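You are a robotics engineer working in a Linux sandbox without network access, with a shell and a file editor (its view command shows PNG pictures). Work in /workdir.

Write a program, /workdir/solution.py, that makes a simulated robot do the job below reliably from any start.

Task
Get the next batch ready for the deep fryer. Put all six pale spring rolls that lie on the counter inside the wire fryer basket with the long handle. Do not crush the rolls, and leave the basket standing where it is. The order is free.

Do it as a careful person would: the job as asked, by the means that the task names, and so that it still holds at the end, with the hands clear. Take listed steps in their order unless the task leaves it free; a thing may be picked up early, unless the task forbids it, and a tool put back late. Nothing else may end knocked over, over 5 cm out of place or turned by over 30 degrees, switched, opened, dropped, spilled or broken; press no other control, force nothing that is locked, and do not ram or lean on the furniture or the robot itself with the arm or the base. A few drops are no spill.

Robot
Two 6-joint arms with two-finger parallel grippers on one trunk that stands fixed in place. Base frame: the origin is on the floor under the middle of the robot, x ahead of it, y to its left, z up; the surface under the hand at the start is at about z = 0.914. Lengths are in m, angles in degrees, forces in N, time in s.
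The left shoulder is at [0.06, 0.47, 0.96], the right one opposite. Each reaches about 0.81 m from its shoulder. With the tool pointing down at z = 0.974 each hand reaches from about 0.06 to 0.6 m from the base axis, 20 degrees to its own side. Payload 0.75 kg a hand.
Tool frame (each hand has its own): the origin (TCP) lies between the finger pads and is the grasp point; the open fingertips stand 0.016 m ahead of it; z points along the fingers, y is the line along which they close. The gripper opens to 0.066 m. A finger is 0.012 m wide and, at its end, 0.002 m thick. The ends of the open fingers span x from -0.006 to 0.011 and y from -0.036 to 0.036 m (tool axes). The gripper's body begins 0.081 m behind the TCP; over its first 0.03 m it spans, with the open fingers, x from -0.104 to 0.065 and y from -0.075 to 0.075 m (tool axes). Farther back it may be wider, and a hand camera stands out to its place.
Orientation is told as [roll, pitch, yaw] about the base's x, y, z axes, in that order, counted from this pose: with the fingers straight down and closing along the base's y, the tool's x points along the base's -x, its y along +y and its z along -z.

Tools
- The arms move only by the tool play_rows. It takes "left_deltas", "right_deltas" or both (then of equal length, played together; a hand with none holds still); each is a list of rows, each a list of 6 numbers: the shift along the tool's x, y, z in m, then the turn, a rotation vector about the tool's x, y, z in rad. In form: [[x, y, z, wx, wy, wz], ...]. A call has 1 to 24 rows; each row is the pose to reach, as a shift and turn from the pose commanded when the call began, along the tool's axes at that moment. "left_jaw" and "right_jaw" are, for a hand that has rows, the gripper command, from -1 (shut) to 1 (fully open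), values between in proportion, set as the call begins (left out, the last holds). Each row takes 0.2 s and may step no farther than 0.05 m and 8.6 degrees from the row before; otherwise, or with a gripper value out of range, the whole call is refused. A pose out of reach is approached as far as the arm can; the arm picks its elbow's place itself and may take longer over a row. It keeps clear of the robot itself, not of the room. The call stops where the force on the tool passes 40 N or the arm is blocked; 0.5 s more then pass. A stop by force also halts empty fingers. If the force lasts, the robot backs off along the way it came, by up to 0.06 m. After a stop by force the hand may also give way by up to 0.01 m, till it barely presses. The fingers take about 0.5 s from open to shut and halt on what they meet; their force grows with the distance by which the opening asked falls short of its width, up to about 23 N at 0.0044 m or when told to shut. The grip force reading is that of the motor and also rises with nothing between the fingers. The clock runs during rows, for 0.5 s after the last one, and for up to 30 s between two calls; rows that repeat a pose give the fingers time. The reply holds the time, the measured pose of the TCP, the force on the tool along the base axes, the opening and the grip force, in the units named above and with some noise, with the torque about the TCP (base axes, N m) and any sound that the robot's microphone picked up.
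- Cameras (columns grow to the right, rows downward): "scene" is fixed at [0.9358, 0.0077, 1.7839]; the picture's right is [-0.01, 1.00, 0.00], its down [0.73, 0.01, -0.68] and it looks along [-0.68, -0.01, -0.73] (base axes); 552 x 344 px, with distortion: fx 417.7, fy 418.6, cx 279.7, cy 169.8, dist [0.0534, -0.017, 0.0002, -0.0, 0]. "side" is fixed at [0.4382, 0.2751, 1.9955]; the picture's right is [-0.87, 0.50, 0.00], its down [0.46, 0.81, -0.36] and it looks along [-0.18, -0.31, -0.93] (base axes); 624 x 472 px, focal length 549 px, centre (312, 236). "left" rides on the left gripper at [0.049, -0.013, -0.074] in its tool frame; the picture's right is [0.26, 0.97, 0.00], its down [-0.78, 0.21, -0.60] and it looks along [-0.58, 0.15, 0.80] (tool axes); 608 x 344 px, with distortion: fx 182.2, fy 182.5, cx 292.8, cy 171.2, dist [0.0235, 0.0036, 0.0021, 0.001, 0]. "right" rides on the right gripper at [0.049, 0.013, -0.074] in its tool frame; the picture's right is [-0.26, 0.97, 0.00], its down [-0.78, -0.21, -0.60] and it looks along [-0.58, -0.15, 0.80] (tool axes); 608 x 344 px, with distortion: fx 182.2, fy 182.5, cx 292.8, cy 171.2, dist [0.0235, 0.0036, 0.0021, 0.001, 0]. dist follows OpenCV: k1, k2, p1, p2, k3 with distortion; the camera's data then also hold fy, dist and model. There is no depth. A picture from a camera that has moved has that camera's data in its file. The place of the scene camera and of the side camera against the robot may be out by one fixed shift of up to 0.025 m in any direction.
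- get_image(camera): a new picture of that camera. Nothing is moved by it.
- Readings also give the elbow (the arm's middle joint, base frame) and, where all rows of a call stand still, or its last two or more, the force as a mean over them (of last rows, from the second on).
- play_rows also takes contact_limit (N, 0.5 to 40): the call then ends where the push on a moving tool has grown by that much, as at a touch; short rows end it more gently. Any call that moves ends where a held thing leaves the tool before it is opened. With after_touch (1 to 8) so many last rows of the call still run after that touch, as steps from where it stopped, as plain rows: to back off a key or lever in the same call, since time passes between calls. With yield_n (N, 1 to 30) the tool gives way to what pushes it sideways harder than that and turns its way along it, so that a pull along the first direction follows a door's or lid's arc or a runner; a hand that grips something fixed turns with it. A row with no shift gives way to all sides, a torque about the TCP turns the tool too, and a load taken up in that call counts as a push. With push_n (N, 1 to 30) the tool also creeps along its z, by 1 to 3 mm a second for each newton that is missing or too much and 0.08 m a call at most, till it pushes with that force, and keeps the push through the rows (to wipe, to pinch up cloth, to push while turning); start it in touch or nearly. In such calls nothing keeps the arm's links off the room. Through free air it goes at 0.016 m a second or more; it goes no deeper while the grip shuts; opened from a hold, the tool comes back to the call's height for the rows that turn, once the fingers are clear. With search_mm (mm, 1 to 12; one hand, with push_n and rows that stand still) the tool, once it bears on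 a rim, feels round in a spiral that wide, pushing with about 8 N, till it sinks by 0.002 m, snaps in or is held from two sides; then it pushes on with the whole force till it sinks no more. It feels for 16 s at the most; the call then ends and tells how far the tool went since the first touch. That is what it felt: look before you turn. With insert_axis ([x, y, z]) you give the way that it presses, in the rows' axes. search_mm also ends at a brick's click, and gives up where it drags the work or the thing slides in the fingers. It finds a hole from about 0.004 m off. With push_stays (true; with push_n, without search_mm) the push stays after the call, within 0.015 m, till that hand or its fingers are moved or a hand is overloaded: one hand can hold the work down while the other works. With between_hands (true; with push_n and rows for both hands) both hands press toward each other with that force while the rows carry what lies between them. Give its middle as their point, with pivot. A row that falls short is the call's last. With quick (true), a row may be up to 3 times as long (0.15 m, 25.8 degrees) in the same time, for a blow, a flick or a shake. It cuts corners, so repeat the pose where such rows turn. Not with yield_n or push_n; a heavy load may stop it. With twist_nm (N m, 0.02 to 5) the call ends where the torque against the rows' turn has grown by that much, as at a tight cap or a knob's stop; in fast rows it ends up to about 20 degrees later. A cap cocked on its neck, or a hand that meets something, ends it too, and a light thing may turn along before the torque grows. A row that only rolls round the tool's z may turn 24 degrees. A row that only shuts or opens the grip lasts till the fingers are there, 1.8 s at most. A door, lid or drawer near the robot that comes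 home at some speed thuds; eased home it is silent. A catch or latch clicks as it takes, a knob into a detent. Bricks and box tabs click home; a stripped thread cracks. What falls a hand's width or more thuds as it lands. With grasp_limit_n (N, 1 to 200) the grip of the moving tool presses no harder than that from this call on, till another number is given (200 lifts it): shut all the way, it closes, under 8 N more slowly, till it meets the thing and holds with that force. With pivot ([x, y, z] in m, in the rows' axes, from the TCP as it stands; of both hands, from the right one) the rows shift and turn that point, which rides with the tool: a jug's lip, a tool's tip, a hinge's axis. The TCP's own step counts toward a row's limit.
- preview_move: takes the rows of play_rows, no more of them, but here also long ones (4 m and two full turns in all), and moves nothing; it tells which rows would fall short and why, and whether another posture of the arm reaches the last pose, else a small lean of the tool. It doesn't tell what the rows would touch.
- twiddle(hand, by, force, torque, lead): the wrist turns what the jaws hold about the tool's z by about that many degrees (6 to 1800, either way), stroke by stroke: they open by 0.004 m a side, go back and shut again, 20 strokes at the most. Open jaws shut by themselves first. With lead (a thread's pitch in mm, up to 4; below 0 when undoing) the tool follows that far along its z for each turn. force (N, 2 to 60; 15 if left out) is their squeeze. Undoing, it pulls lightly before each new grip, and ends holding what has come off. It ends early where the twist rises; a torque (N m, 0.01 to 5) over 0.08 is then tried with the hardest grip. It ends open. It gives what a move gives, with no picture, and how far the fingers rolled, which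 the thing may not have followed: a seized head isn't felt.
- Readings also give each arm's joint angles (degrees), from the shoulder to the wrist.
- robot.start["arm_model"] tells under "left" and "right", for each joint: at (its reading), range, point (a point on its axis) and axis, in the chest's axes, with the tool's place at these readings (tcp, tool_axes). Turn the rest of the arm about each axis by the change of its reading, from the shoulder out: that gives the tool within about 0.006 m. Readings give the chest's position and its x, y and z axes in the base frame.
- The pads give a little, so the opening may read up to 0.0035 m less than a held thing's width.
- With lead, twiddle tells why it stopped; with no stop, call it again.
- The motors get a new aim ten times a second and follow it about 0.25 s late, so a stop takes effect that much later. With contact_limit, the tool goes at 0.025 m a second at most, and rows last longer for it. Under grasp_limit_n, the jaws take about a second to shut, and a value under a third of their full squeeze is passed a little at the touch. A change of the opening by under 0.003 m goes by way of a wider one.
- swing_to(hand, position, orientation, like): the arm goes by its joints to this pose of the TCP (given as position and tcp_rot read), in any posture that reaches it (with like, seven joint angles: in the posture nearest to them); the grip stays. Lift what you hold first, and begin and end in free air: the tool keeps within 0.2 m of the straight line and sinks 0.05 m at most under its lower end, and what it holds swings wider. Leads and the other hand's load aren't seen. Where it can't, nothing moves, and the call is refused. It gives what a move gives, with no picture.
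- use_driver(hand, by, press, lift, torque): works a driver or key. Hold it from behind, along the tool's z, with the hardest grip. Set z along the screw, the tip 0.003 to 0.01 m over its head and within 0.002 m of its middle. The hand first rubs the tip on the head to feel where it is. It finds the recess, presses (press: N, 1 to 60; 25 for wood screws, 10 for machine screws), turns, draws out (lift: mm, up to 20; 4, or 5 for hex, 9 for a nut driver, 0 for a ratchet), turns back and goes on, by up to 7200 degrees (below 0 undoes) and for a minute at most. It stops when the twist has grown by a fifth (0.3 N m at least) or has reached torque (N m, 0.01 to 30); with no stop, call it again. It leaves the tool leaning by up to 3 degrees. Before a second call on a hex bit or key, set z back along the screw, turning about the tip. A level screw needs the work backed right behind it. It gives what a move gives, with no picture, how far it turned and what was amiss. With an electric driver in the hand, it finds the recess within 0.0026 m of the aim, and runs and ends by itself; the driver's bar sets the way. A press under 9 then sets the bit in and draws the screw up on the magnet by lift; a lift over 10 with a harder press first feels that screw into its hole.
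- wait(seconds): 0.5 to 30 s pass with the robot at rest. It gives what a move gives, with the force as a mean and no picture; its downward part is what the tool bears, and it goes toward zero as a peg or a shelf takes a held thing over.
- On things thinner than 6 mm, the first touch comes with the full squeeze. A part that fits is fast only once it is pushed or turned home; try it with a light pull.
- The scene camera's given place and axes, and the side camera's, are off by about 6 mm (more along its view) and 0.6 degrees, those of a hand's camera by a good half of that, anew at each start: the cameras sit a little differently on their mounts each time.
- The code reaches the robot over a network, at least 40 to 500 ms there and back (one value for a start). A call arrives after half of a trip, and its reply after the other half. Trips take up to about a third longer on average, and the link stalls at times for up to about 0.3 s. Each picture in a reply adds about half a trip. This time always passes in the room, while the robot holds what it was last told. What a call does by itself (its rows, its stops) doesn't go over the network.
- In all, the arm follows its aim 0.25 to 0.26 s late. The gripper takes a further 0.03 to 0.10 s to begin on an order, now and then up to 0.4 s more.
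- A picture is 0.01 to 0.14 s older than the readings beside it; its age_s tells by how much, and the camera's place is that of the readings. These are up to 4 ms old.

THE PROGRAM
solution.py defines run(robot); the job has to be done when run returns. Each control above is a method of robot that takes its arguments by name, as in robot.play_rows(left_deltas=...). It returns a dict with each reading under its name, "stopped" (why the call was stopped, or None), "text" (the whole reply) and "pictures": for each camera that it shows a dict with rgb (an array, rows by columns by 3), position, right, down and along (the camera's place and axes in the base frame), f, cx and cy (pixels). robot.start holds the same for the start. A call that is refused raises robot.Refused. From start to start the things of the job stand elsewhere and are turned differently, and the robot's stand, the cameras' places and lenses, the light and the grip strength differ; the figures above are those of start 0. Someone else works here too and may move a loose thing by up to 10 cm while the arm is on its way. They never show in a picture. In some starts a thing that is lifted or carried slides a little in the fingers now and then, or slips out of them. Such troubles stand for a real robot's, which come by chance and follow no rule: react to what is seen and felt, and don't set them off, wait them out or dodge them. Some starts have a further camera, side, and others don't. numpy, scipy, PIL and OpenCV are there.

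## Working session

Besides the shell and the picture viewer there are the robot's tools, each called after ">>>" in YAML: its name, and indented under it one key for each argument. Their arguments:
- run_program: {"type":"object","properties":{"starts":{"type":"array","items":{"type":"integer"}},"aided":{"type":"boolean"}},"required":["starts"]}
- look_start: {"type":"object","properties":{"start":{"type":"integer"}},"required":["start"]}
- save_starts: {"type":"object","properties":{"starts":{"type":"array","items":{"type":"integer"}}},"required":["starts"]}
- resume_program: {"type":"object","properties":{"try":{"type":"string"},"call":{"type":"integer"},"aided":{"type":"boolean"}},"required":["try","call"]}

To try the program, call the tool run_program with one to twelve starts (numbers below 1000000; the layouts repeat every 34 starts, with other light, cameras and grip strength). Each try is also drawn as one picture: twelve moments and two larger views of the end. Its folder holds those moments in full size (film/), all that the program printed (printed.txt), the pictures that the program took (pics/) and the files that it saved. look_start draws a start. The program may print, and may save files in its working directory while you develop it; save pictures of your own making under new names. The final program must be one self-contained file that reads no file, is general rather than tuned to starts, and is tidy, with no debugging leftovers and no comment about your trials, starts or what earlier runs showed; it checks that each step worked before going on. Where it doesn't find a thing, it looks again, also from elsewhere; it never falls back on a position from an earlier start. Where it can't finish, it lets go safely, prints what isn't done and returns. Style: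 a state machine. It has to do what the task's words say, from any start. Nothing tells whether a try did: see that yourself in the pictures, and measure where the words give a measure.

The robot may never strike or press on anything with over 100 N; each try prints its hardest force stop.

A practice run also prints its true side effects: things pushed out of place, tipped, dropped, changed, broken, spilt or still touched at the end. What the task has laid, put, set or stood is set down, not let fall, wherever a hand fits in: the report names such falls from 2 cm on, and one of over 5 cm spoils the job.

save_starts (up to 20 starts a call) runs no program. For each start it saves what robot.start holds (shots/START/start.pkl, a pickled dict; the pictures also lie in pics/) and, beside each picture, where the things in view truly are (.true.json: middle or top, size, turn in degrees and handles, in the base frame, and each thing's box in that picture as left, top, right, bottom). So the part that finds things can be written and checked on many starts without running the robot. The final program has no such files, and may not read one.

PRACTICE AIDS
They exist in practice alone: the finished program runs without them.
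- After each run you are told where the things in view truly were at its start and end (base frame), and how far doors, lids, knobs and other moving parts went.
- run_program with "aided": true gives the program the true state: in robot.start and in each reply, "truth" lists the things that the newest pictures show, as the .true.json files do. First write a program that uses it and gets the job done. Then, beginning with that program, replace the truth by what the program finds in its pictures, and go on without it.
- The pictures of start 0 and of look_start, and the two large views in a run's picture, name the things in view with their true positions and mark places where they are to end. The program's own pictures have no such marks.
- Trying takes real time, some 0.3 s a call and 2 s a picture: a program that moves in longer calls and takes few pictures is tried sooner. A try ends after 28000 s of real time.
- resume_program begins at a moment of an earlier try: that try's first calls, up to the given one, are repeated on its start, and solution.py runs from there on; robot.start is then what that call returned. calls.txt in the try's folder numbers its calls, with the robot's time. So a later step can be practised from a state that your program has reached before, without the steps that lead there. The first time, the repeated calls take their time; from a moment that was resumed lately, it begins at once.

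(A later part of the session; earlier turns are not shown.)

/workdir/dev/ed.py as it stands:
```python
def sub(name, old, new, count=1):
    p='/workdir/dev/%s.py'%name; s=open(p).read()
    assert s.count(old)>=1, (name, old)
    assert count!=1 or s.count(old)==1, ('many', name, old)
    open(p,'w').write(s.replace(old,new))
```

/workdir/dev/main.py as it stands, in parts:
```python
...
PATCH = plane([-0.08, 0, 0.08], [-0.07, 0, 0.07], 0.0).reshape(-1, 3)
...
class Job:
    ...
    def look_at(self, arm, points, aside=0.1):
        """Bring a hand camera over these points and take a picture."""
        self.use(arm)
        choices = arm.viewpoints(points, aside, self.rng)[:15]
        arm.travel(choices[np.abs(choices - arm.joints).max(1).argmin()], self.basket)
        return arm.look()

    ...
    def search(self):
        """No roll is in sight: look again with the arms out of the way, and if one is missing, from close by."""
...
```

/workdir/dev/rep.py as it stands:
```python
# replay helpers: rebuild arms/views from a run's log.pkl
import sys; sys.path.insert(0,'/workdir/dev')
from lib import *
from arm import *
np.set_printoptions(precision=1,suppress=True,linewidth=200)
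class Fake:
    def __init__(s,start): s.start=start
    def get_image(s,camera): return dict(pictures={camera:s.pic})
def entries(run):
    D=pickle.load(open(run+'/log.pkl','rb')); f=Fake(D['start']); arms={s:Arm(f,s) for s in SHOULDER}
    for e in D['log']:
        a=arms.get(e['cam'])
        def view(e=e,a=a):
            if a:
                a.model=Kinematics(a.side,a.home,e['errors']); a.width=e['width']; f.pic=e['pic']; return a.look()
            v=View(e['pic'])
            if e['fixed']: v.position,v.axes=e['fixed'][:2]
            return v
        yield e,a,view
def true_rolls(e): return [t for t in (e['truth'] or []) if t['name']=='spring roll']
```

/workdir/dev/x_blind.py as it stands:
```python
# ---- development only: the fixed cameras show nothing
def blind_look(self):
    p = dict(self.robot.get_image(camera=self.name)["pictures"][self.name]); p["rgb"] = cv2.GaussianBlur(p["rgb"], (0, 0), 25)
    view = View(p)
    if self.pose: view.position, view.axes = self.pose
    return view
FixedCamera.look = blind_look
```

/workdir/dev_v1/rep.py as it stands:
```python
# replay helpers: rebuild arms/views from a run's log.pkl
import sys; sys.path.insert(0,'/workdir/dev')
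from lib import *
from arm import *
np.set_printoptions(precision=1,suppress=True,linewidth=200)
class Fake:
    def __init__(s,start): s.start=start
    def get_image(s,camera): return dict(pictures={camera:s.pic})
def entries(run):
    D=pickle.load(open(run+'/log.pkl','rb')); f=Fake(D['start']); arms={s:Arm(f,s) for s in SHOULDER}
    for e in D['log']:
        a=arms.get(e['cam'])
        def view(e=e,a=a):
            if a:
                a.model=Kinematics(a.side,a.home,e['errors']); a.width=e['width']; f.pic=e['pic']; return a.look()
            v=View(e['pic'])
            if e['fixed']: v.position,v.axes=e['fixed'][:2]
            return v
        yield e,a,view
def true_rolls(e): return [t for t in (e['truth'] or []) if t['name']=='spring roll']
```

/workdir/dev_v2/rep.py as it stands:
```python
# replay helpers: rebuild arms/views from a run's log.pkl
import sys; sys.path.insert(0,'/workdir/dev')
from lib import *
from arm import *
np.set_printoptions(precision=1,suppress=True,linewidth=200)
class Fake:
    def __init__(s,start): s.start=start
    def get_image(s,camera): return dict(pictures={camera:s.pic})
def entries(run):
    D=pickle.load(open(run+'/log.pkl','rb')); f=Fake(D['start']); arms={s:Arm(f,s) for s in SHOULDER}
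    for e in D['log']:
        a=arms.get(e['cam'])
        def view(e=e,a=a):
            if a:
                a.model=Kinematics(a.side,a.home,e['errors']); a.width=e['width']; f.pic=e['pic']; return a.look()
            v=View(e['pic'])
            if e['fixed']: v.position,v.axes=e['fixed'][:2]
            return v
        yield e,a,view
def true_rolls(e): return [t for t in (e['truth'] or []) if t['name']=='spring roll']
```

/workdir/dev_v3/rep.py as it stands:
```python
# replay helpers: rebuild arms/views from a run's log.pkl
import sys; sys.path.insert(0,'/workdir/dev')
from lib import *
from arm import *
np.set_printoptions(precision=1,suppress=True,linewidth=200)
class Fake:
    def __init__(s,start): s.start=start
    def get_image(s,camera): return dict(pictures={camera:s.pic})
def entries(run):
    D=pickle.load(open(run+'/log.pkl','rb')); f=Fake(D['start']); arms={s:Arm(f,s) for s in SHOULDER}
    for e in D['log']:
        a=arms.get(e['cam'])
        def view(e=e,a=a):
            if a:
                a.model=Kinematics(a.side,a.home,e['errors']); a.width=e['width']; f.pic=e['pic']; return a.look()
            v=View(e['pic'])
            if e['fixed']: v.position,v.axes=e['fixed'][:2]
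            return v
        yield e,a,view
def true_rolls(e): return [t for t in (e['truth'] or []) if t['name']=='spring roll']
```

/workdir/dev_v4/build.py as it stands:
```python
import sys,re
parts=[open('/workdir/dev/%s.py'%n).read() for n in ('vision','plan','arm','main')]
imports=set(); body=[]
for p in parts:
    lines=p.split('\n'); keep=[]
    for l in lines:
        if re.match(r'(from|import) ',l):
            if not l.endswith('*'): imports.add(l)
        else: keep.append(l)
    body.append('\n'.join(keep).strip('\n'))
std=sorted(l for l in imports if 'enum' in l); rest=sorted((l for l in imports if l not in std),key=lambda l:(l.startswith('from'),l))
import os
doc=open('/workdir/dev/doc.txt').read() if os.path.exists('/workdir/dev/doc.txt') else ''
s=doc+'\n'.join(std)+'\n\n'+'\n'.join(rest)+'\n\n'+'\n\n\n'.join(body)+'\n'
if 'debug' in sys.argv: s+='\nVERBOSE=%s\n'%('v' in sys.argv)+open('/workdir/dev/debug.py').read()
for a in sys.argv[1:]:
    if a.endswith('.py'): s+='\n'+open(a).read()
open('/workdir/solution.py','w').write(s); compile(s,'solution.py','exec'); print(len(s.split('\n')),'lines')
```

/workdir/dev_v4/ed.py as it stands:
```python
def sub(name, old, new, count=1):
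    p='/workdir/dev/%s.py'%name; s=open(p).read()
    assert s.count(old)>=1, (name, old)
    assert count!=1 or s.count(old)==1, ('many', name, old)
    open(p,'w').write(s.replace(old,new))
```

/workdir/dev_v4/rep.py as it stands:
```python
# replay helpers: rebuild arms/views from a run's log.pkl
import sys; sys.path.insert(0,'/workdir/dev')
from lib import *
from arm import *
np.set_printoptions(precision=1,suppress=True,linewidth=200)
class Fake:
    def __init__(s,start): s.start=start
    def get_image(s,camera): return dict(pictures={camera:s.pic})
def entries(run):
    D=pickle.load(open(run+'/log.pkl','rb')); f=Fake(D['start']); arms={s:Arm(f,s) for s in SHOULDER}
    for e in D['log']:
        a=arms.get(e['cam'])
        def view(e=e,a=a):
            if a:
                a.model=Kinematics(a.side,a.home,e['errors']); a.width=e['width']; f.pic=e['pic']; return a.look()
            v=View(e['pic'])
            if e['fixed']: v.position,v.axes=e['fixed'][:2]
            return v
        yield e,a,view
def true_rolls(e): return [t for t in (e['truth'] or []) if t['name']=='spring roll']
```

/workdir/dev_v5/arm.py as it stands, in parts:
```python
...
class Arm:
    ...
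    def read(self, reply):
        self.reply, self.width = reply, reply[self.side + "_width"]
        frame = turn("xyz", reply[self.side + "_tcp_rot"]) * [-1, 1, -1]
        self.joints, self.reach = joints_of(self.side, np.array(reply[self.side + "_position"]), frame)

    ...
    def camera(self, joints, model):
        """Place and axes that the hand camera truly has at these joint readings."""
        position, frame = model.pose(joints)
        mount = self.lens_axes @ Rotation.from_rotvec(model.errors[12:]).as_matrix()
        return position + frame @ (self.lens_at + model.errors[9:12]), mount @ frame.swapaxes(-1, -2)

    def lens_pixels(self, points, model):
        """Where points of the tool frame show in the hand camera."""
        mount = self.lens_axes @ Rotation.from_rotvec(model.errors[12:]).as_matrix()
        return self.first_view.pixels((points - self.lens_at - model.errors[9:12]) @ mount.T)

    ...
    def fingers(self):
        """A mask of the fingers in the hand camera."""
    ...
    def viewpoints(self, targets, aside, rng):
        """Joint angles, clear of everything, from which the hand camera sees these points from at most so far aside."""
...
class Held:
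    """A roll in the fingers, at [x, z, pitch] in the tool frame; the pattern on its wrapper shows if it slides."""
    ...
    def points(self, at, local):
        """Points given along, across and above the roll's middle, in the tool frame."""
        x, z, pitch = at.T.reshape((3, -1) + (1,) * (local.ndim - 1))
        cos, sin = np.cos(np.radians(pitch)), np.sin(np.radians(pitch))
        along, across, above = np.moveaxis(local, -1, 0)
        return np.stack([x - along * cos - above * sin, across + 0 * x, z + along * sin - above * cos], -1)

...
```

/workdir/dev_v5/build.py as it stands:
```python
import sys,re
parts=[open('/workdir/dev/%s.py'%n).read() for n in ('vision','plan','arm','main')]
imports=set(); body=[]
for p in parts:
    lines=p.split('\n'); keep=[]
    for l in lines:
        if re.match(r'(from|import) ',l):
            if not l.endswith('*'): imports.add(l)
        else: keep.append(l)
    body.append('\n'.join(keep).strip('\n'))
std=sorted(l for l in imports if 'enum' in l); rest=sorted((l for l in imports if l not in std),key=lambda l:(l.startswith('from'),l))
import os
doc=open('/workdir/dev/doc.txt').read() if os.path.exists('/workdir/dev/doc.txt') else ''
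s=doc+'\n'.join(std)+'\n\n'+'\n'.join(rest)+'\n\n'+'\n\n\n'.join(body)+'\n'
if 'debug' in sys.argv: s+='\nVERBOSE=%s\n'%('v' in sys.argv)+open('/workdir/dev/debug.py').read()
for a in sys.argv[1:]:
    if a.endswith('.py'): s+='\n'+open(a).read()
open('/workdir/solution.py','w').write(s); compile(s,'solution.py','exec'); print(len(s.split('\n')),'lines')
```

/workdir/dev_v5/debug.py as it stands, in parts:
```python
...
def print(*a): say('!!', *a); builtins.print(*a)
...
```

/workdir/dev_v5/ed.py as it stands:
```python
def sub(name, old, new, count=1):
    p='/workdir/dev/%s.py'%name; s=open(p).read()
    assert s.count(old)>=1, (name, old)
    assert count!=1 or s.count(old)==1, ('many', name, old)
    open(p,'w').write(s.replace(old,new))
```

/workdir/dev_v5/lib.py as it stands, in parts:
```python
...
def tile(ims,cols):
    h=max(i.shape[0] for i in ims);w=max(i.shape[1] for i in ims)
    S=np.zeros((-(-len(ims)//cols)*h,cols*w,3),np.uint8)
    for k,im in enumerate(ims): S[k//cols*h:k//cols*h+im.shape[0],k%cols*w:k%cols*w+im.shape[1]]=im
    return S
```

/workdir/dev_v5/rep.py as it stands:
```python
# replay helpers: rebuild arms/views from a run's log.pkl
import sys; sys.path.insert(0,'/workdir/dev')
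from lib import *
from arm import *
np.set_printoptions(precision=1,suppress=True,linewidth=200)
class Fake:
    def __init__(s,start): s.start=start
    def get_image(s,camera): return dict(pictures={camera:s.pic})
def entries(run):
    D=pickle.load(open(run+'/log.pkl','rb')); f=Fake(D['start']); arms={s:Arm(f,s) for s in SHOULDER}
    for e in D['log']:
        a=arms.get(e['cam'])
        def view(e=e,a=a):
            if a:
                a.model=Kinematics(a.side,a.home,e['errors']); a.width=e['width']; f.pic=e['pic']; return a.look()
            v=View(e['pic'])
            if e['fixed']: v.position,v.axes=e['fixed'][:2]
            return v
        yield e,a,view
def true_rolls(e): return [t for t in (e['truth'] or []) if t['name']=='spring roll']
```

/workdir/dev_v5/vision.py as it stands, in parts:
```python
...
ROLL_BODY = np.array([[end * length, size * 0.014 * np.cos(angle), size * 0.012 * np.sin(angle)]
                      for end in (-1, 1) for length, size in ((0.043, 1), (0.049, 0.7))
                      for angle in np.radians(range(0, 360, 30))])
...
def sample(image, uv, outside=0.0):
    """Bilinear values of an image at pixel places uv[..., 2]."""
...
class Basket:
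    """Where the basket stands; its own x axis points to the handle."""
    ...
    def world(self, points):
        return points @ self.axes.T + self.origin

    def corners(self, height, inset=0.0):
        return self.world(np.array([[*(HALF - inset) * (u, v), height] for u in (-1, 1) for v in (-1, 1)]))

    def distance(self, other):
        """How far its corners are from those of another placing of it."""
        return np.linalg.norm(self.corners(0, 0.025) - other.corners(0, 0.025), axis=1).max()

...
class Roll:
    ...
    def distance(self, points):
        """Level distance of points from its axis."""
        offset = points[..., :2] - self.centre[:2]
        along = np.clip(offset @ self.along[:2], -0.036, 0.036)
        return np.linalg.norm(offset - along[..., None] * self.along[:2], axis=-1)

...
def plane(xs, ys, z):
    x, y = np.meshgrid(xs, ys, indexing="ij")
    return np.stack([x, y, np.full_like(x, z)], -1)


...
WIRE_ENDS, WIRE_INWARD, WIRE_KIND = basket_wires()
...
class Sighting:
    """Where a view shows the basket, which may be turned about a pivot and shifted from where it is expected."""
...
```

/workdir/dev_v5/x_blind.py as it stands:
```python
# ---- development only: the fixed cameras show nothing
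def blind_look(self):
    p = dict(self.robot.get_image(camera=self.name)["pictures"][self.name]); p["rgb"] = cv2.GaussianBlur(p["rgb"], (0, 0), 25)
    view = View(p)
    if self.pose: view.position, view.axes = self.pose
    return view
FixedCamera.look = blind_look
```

View /workdir/dev/c.png

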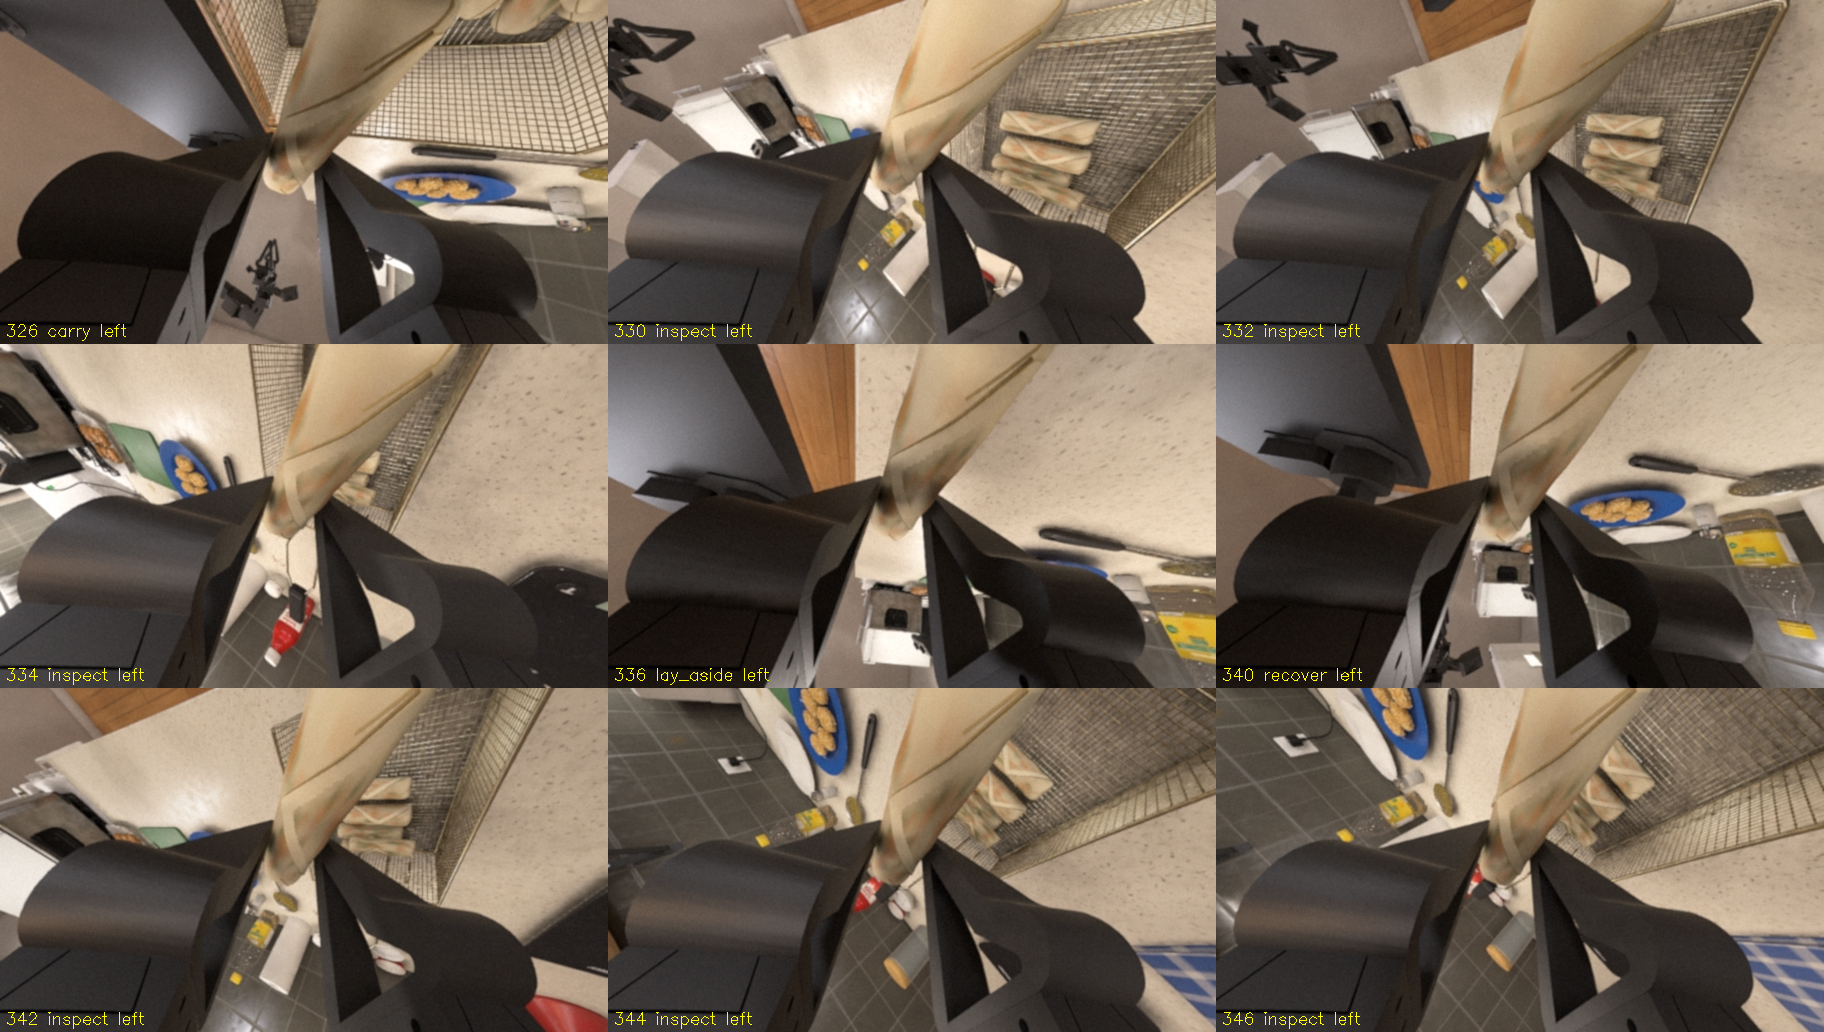

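```bash
cd /workdir && cat > /tmp/e2.py <<'E'
import sys; sys.path.insert(0,'/workdir/dev')
from ed import sub
sub('arm','''        view.position, view.axes = self.camera(view.joints, self.model)
        return view
''','''        view.position, view.axes = self.camera(view.joints, self.model)
        if self.held:
            view.cues *= 1 - self.held.mask()[..., None]
        return view
''')
sub('arm','''        merit = sample(1 - self.fingers(), pixels).mean(1)
''','''        merit = sample(1 - np.maximum(self.fingers(), self.held.mask() if self.held else 0), pixels).mean(1)
''')
sub('arm','''    def marks(self, view, usable=1):''','''    def mask(self):
        """The pixels that it covers in the hand camera."""
        pixels = self.arm.lens_pixels(self.points(self.at, 1.15 * ROLL_BODY)[0], self.arm.model)
        return cv2.fillConvexPoly(np.zeros_like(self.arm.brightest), cv2.convexHull(pixels.astype(np.int32)), 1)

    def marks(self, view, usable=1):''')
E
python3 /tmp/e2.py; cat > dev/t_insp.py <<'E'
from rep import *
rng=np.random.default_rng(0); ims=[]
for run in sys.argv[1:]:
    out=[]
    for e,a,view in entries(run):
        if a and e['state']=='inspect' and e['held'] is not None:
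            b=Basket(*e['basket']); r=[]
            for m in (0,1):
                a.held=None
                if m:
                    h=Held.__new__(Held); h.arm,h.at=a,e['held']; a.held=h
                v=view(); s=Sighting(v,b,b.origin,[.4,.4,2],[.008,.008,.002],rng)
                r.append('%.2f/%.0f/%.0f'%(s.share,s.found,s.basket.distance(b)*1e3))
            out.append('%d %s'%(e['n'],'>'.join(r)))
            im=e['pic']['rgb'][:,:,::-1].copy(); c,_=cv2.findContours(a.held.mask().astype(np.uint8),0,1); cv2.drawContours(im,c,-1,(0,255,0)); ims.append(im[::2,::2]); a.held=None
    print(run[5:],' | '.join(out))
cv2.imwrite('dev/c.png',tile(ims[::2][:24],6))
E
python3 dev/t_insp.py runs/023*
```

```text
023_start330916 63 0.40/17/3>0.68/14/3 | 65 0.53/15/3>0.76/12/2 | 67 0.52/24/2>0.73/18/3 | 132 0.61/19/2>0.85/15/4 | 177 0.52/17/4>0.69/16/4 | 179 0.67/19/1>0.83/16/1 | 219 0.92/26/1>0.92/23/2 | 259 0.57/24/3>0.81/16/3 | 299 0.54/23/1>0.75/19/2 | 301 0.55/25/6>0.73/22/6 | 350 0.59/19/3>0.73/17/2
023_start430925 66 0.63/23/4>0.74/14/4 | 106 0.28/12/7>0.34/9/5 | 108 0.38/18/7>0.65/14/6 | 110 0.47/19/3>0.68/13/2 | 179 0.45/21/2>0.68/17/2 | 181 0.39/19/3>0.50/12/2 | 183 0.47/11/2>0.56/9/3 | 254 0.55/20/2>0.86/15/3 | 297 0.74/27/2>0.80/24/4 | 336 0.53/25/2>0.72/16/2 | 338 0.39/20/3>0.65/16/2 | 340 0.46/19/3>0.69/14/4 | 407 0.56/19/5>0.91/15/4 | 452 0.59/19/13>0.74/18/12 | 502 0.61/18/1>0.75/15/2
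023_start496671 59 0.57/22/3>0.75/19/3 | 99 0.73/30/1>0.91/25/2 | 141 0.69/31/1>0.76/24/2 | 182 0.73/23/2>0.76/22/2 | 253 0.59/26/3>0.71/17/3 | 330 0.44/13/2>0.54/11/3 | 332 0.45/16/5>0.58/14/7 | 334 0.52/18/4>0.69/16/4 | 342 0.45/14/3>0.58/10/3 | 344 0.33/14/10>0.51/13/10 | 346 0.32/12/3>0.40/10/3 | 406 0.62/22/2>0.74/18/1
023_start918328 68 0.44/18/1>0.55/13/2 | 70 0.48/14/5>0.68/11/5 | 72 0.45/19/2>0.61/15/2 | 154 0.50/21/4>0.67/16/4 | 156 0.50/18/4>0.70/14/9 | 158 0.57/21/1>0.76/18/1 | 202 0.46/15/2>0.57/12/11 | 204 0.47/15/5>0.63/12/5 | 206 0.64/24/2>0.86/18/2 | 253 0.69/29/2>0.76/26/2 | 298 0.69/24/3>0.73/16/4 | 340 0.58/17/2>0.64/13/2 | 388 0.46/19/3>0.69/16/2 | 390 0.44/21/13>0.56/19/14 | 392 0.54/24/5>0.65/19/5 | 494 0.60/20/2>0.85/16/2
```

View /workdir/dev/c.png

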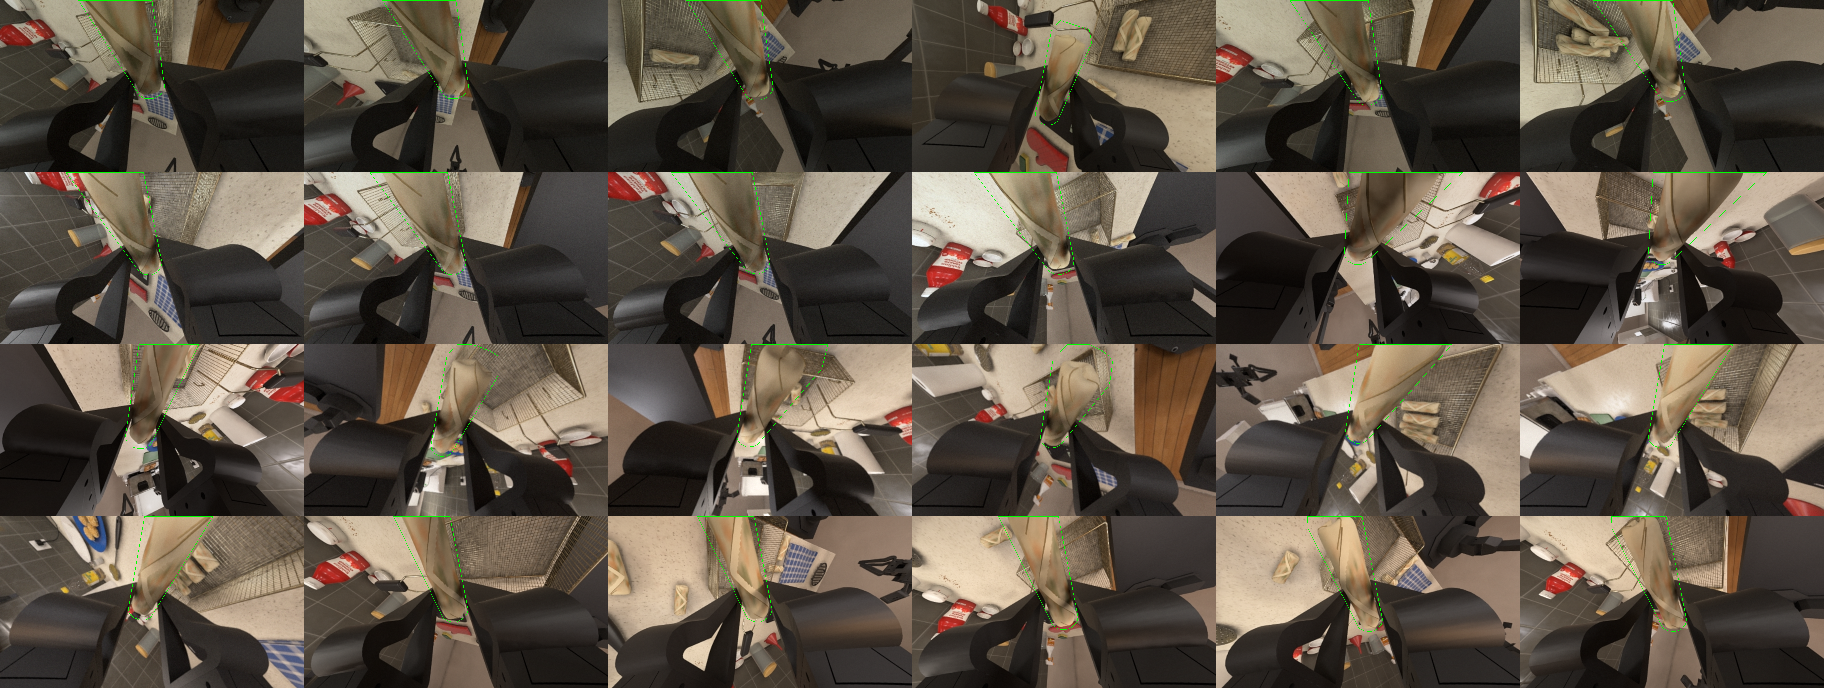

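```bash
cd /workdir && cat > dev/t_vp.py <<'E'
from rep import *
rng=np.random.default_rng(0); R={k:[] for k in 'ABCD'}
for run in sys.argv[1:]:
    last=0
    for e,a,view in entries(run):
        if a and e['state']=='inspect' and e['held'] is not None and e['n']>last+10:
            last=e['n']; b=Basket(*e['basket']); h=Held.__new__(Held); h.arm,h.at=a,e['held']; a.held=h; v=view()
            free=1-np.maximum(a.fingers(),h.mask()); W=b.world(WIRE_ENDS[WIRE_KIND<3].mean(1))
            def vis(q):
                p,ax=a.camera(q,a.model); return sample(free,a.first_view.pixels((W-p)@ax.T)).sum()
            floor=np.vstack([b.corners(0,.01),b.world(plane([-0.08,0,0.08],[-0.07,0,0.07],0.0).reshape(-1,3))])
            R['A'].append(vis(v.joints))
            for k,(T,s) in dict(B=(floor,.03),C=(W,.03),D=(W,.1)).items():
                R[k].append(np.mean([vis(q) for q in a.viewpoints(T,s,rng)[:15]]))
            a.held=None
for k in R: print(k,np.round(R[k]).astype(int),np.mean(R[k]))
E
python3 dev/t_vp.py runs/023*
```

```text
A [13 15 13 17 13 12 16  8  5 11 15 21 12 11 15 15 16 19 21 17 18  9 10 17  4 13 15 24 13 11 17 19] 14.283356
B [11 17  9 16 16 12 11 16 13 15 14 18 11  9 11 15 14 17 12 17 14 13 13 11 12 10 12 12 12 13 10 11] 13.032871
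C [12 17 12 19 15 12 14 15 15 15 14 12 11 11 14 15 16 20 16 23 15 14 16 13 15 15 15 15 16 17 14 16] 14.887464
D [13 17 13 20 17 13 13 15 16 14 14 14 12 12 14 16 17 22 16 23 18 16 17 15 16 15 17 18 18 18 17 18] 15.997957
```

```bash
cd /workdir && cat > /tmp/e3.py <<'E'
import sys; sys.path.insert(0,'/workdir/dev')
from ed import sub
sub('vision','''    def distance(self, other):
        """How far its corners''','''    def wires(self):
        """Points along the wires of its frame."""
        return self.world(WIRE_ENDS[WIRE_KIND < 3].mean(1))

    def distance(self, other):
        """How far its corners''')
sub('main','arm.viewpoints(basket.world(WIRE_ENDS[WIRE_KIND < 3].mean(1)), 0.16, self.rng)','arm.viewpoints(basket.wires(), 0.16, self.rng)')
sub('main','''            view = self.look_at(arm, np.vstack([self.guess.corners(0, 0.01), self.guess.world(PATCH)]), 0.03)
''','''            floor = np.vstack([self.guess.corners(0, 0.01), self.guess.world(PATCH)])
            view = self.look_at(arm, self.guess.wires()) if arm.held else self.look_at(arm, floor, 0.03)
''')
E
python3 /tmp/e3.py; python3 dev/build.py debug dev/x_blind.py
```

```text
1673 lines
```

>>> run_program:
  starts: [430925,918328]
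  aided: true

```text
start 430925: the program ran to its end; ended at 596 s after 355 calls; force stops 0; side effects: none; picture: runs/024_start430925/film.png
truly, at the start (base frame, m): spring roll middle [0.326, -0.141, 0.926], turned 166.0 degrees; fryer basket top [0.469, 0.006, 0.918], turned 90.0 degrees; spring roll middle [0.499, -0.157, 0.925], turned -42.0 degrees; spring roll middle [0.256, -0.275, 0.926], turned -120.0 degrees; spring roll middle [0.471, 0.176, 0.926], turned -64.0 degrees; spring roll middle [0.382, 0.158, 0.926], turned -88.0 degrees; spring roll middle [0.269, 0.232, 0.927], turned 11.0 degrees; tea towel middle [0.349, 0.41, 0.917], its own corners [[0.254, 0.272, 0.915], [0.26, 0.271, 0.917], [0.26, 0.281, 0.918], [0.257, 0.283, 0.919]], 26% lying open; raw chicken nugget middle [0.55, -0.47, 0.933], turned -89.0 degrees; trivet middle [0.39, 0.72, 0.923], turned -90.0 degrees; raw chicken nugget middle [0.592, -0.504, 0.933], turned -93.0 degrees; raw chicken nugget middle [0.592, -0.436, 0.933], turned 94.0 degrees; kitchen scale tare button middle [0.519, 0.275, 0.933], slid to -0.0 (shut 0.0, open 0.002); dinner plate middle [0.615, -0.47, 0.926], turned -90.0 degrees; raw chicken nugget middle [0.641, -0.505, 0.932], turned 87.0 degrees; kitchen scale middle [0.605, 0.33, 0.923], turned -90.0 degrees
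truly, at the end (base frame, m): spring roll middle [0.499, 0.027, 0.93], turned -110.0 degrees; fryer basket top [0.469, 0.006, 0.918], turned 90.0 degrees; spring roll middle [0.426, -0.013, 0.929], turned 110.0 degrees; spring roll middle [0.556, 0.018, 0.93], turned -102.0 degrees; spring roll middle [0.52, 0.005, 0.931], turned -109.0 degrees; spring roll middle [0.468, 0.041, 0.943], turned 138.0 degrees; spring roll middle [0.568, 0.013, 0.955], turned 91.0 degrees; tea towel middle [0.349, 0.41, 0.917], its own corners [[0.254, 0.272, 0.915], [0.26, 0.271, 0.917], [0.26, 0.281, 0.918], [0.257, 0.283, 0.919]], 26% lying open; raw chicken nugget middle [0.55, -0.47, 0.933], turned -89.0 degrees; trivet middle [0.39, 0.72, 0.923], turned -90.0 degrees; kitchen scale tare button middle [0.519, 0.275, 0.933], slid to -0.0 (shut 0.0, open 0.002); raw chicken nugget middle [0.592, -0.504, 0.933], turned -93.0 degrees; raw chicken nugget middle [0.592, -0.436, 0.933], turned 94.0 degrees; dinner plate middle [0.615, -0.47, 0.926], turned -90.0 degrees; kitchen scale middle [0.605, 0.33, 0.923], turned -90.0 degrees; raw chicken nugget middle [0.641, -0.505, 0.932], turned 87.0 degrees
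truly, parts that move: kitchen scale tare button slides from 0 (shut) to 2 (open) mm: -0 at the start, -0 to -0 on the way, -0 at the end; tomato ketchup bottle flip lid turns from 0 (shut) to 150 (open) degrees: -0 at the start, -0 to -0 on the way, -0 at the end; left cupboard door turns from 0 (shut) to 108 (open) degrees: 0 at the start, 0 to 0 on the way, 0 at the end
Done: 6 rolls are in the basket.

start 918328: the program ran to its end; ended at 510 s after 314 calls; force stops 0; side effects: none; picture: runs/024_start918328/film.png
truly, at the start (base frame, m): spring roll middle [0.482, -0.153, 0.926], turned 168.0 degrees; fryer basket top [0.345, 0.016, 0.918], turned 88.0 degrees; spring roll middle [0.4, -0.24, 0.925], turned 173.0 degrees; spring roll middle [0.28, -0.295, 0.926], turned 156.0 degrees; spring roll middle [0.452, 0.178, 0.926], turned 21.0 degrees; spring roll middle [0.37, 0.21, 0.926], turned -90.0 degrees; spring roll middle [0.286, 0.232, 0.927], turned 169.0 degrees; tea towel middle [0.349, 0.41, 0.917], its own corners [[0.254, 0.272, 0.915], [0.26, 0.271, 0.917], [0.26, 0.281, 0.918], [0.257, 0.283, 0.919]], 26% lying open; raw chicken nugget middle [0.55, -0.47, 0.933], turned -89.0 degrees; trivet middle [0.39, 0.72, 0.923], turned -90.0 degrees; kitchen scale tare button middle [0.519, 0.275, 0.933], slid to -0.0 (shut 0.0, open 0.002); raw chicken nugget middle [0.592, -0.504, 0.933], turned -93.0 degrees; raw chicken nugget middle [0.592, -0.436, 0.933], turned 94.0 degrees; dinner plate middle [0.615, -0.47, 0.926], turned -90.0 degrees; kitchen scale middle [0.605, 0.33, 0.923], turned -90.0 degrees; raw chicken nugget middle [0.641, -0.505, 0.932], turned 87.0 degrees
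truly, at the end (base frame, m): spring roll middle [0.339, 0.008, 0.948], turned -91.0 degrees; fryer basket top [0.345, 0.016, 0.918], turned 88.0 degrees; spring roll middle [0.325, 0.028, 0.929], turned -92.0 degrees; spring roll middle [0.392, 0.024, 0.93], turned 91.0 degrees; spring roll middle [0.377, 0.008, 0.951], turned 90.0 degrees; spring roll middle [0.36, 0.004, 0.93], turned 90.0 degrees; spring roll middle [0.29, 0.015, 0.931], turned 87.0 degrees; tea towel middle [0.349, 0.41, 0.917], its own corners [[0.254, 0.272, 0.915], [0.26, 0.271, 0.917], [0.26, 0.281, 0.918], [0.257, 0.283, 0.919]], 26% lying open; raw chicken nugget middle [0.55, -0.47, 0.933], turned -89.0 degrees; trivet middle [0.39, 0.72, 0.923], turned -90.0 degrees; raw chicken nugget middle [0.592, -0.504, 0.933], turned -93.0 degrees; raw chicken nugget middle [0.592, -0.436, 0.933], turned 94.0 degrees; kitchen scale tare button middle [0.519, 0.275, 0.933], slid to -0.0 (shut 0.0, open 0.002); dinner plate middle [0.615, -0.47, 0.926], turned -90.0 degrees; raw chicken nugget middle [0.641, -0.505, 0.932], turned 87.0 degrees; kitchen scale middle [0.605, 0.33, 0.923], turned -90.0 degrees
truly, parts that move: kitchen scale tare button slides from 0 (shut) to 2 (open) mm: -0 at the start, -0 to -0 on the way, -0 at the end; left cupboard door turns from 0 (shut) to 108 (open) degrees: 0 at the start, 0 to 0 on the way, 0 at the end
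Done: 6 rolls are in the basket.
```

```bash
cd /workdir && python3 dev/t_sum.py runs/024*; python3 dev/t_insp.py runs/024*; grep -h "basket at" runs/024*/trace.txt; python3 dev/build.py debug dev/x_trouble.py; python3 - <<'E'
import glob,json,pickle,re
keys=[2676,2376,2459,2609,2270,2548,2883,2511]
seen={}
for d in sorted(glob.glob('/workdir/runs/*')):
    try: t=open(d+'/trace.txt').read()
    except: continue
    if 'SCENARIO' in t: print(d, re.search('SCENARIO.*',t).group(0)[:90], t.strip().split('\n')[-2][:60])
E
```

```text
024_start430925  ap7 gr7 ca12 la1 se8 re0 fb2 none0 bk28 sight [6 4 2] slid [1, 7] xy2 z-3..3 F31 w22-26 N6.0 laid 22 cost42 gap12 fall11 mis [3.2, 1.1] ['[0.0, 0.0]', '[0.05, 0.05]']
024_start918328  ap6 gr6 ca12 la0 se7 re0 fb1 none0 bk26 sight [5 2 2] slid [] xy2 z-3..4 F30 w24-26 N5.1 laid 5 cost28 gap18 fall10 mis [1.2] ['[0.05, 0.05]']
024_start430925 92 0.47/18/6>0.74/15/6 | 137 0.71/24/4>0.88/20/4 | 178 0.55/25/2>0.81/20/1 | 219 0.52/12/3>0.69/10/5 | 297 0.76/26/3>0.83/20/4 | 338 0.74/15/3>0.75/12/1
024_start918328 68 0.51/27/2>0.64/23/2 | 113 0.56/28/1>0.60/25/1 | 157 0.75/21/4>0.83/19/4 | 203 0.70/19/4>0.72/17/4 | 247 0.82/30/4>0.87/28/4 | 297 0.69/28/2>0.80/25/4
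    basket at [454.6 -18.4] 94.7 [([0.469, 0.006], 0.0)]
    basket at [463.7  -4. ] 6.5 [([0.469, 0.006], 0.0)]
    basket at [473.6   5.5] 0.0 [([0.469, 0.006], 0.0)]
    basket at [363.8   8.5] 3.4 [([0.345, 0.016], -2.0)]
    basket at [344.8  18.9] -2.6 [([0.345, 0.016], -2.0)]
1703 lines
/workdir/runs/018_start46 SCENARIO {('approach', 1): ('spoil_roll', 0.05, 0.06, 30), ('grasp', 2): ('spoil_roll', 0, !! Done: 6 rolls are in the basket.
/workdir/runs/018_start48 SCENARIO {('carry', 3): ('spoil_basket', 0.05, -0.04, 10), ('approach', 5): ('spoil_basket !! Done: 6 rolls are in the basket.
/workdir/runs/018_start54 SCENARIO {('carry', 2): ('spoil_basket', 0, 0.02, 0), ('carry', 5): ('spoil_basket', -0.07 !! Done: 6 rolls are in the basket.
/workdir/runs/018_start55 SCENARIO {('carry', 2): ('drop_at', 0, 0.108, 0), ('carry', 5): ('slip', 0.0)} !! Done: 6 rolls are in the basket.
/workdir/runs/018_start56 SCENARIO {('carry', 1): ('drop_at', 0.03, 0.145, 90), ('carry', 6): ('slip', 0.6)} !! Not done: 5 of 6 rolls are known to be in the basket.
/workdir/runs/018_start60 SCENARIO {('carry', 3): ('slip', 0.5), ('carry', 6): ('slip', 0.75), ('approach', 2): ('sp !! Done: 6 rolls are in the basket.
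/workdir/runs/018_start63 SCENARIO {('carry', 1): ('slip', 0.85), ('carry', 4): ('slip', 0.15), ('choose', 6): ('spo !! Done: 6 rolls are in the basket.
/workdir/runs/018_start66 SCENARIO {('carry', 7): ('slip', 0.4), ('carry', 2): ('slip', 0.65), ('carry', 4): ('spoil !! Done: 6 rolls are in the basket.
```

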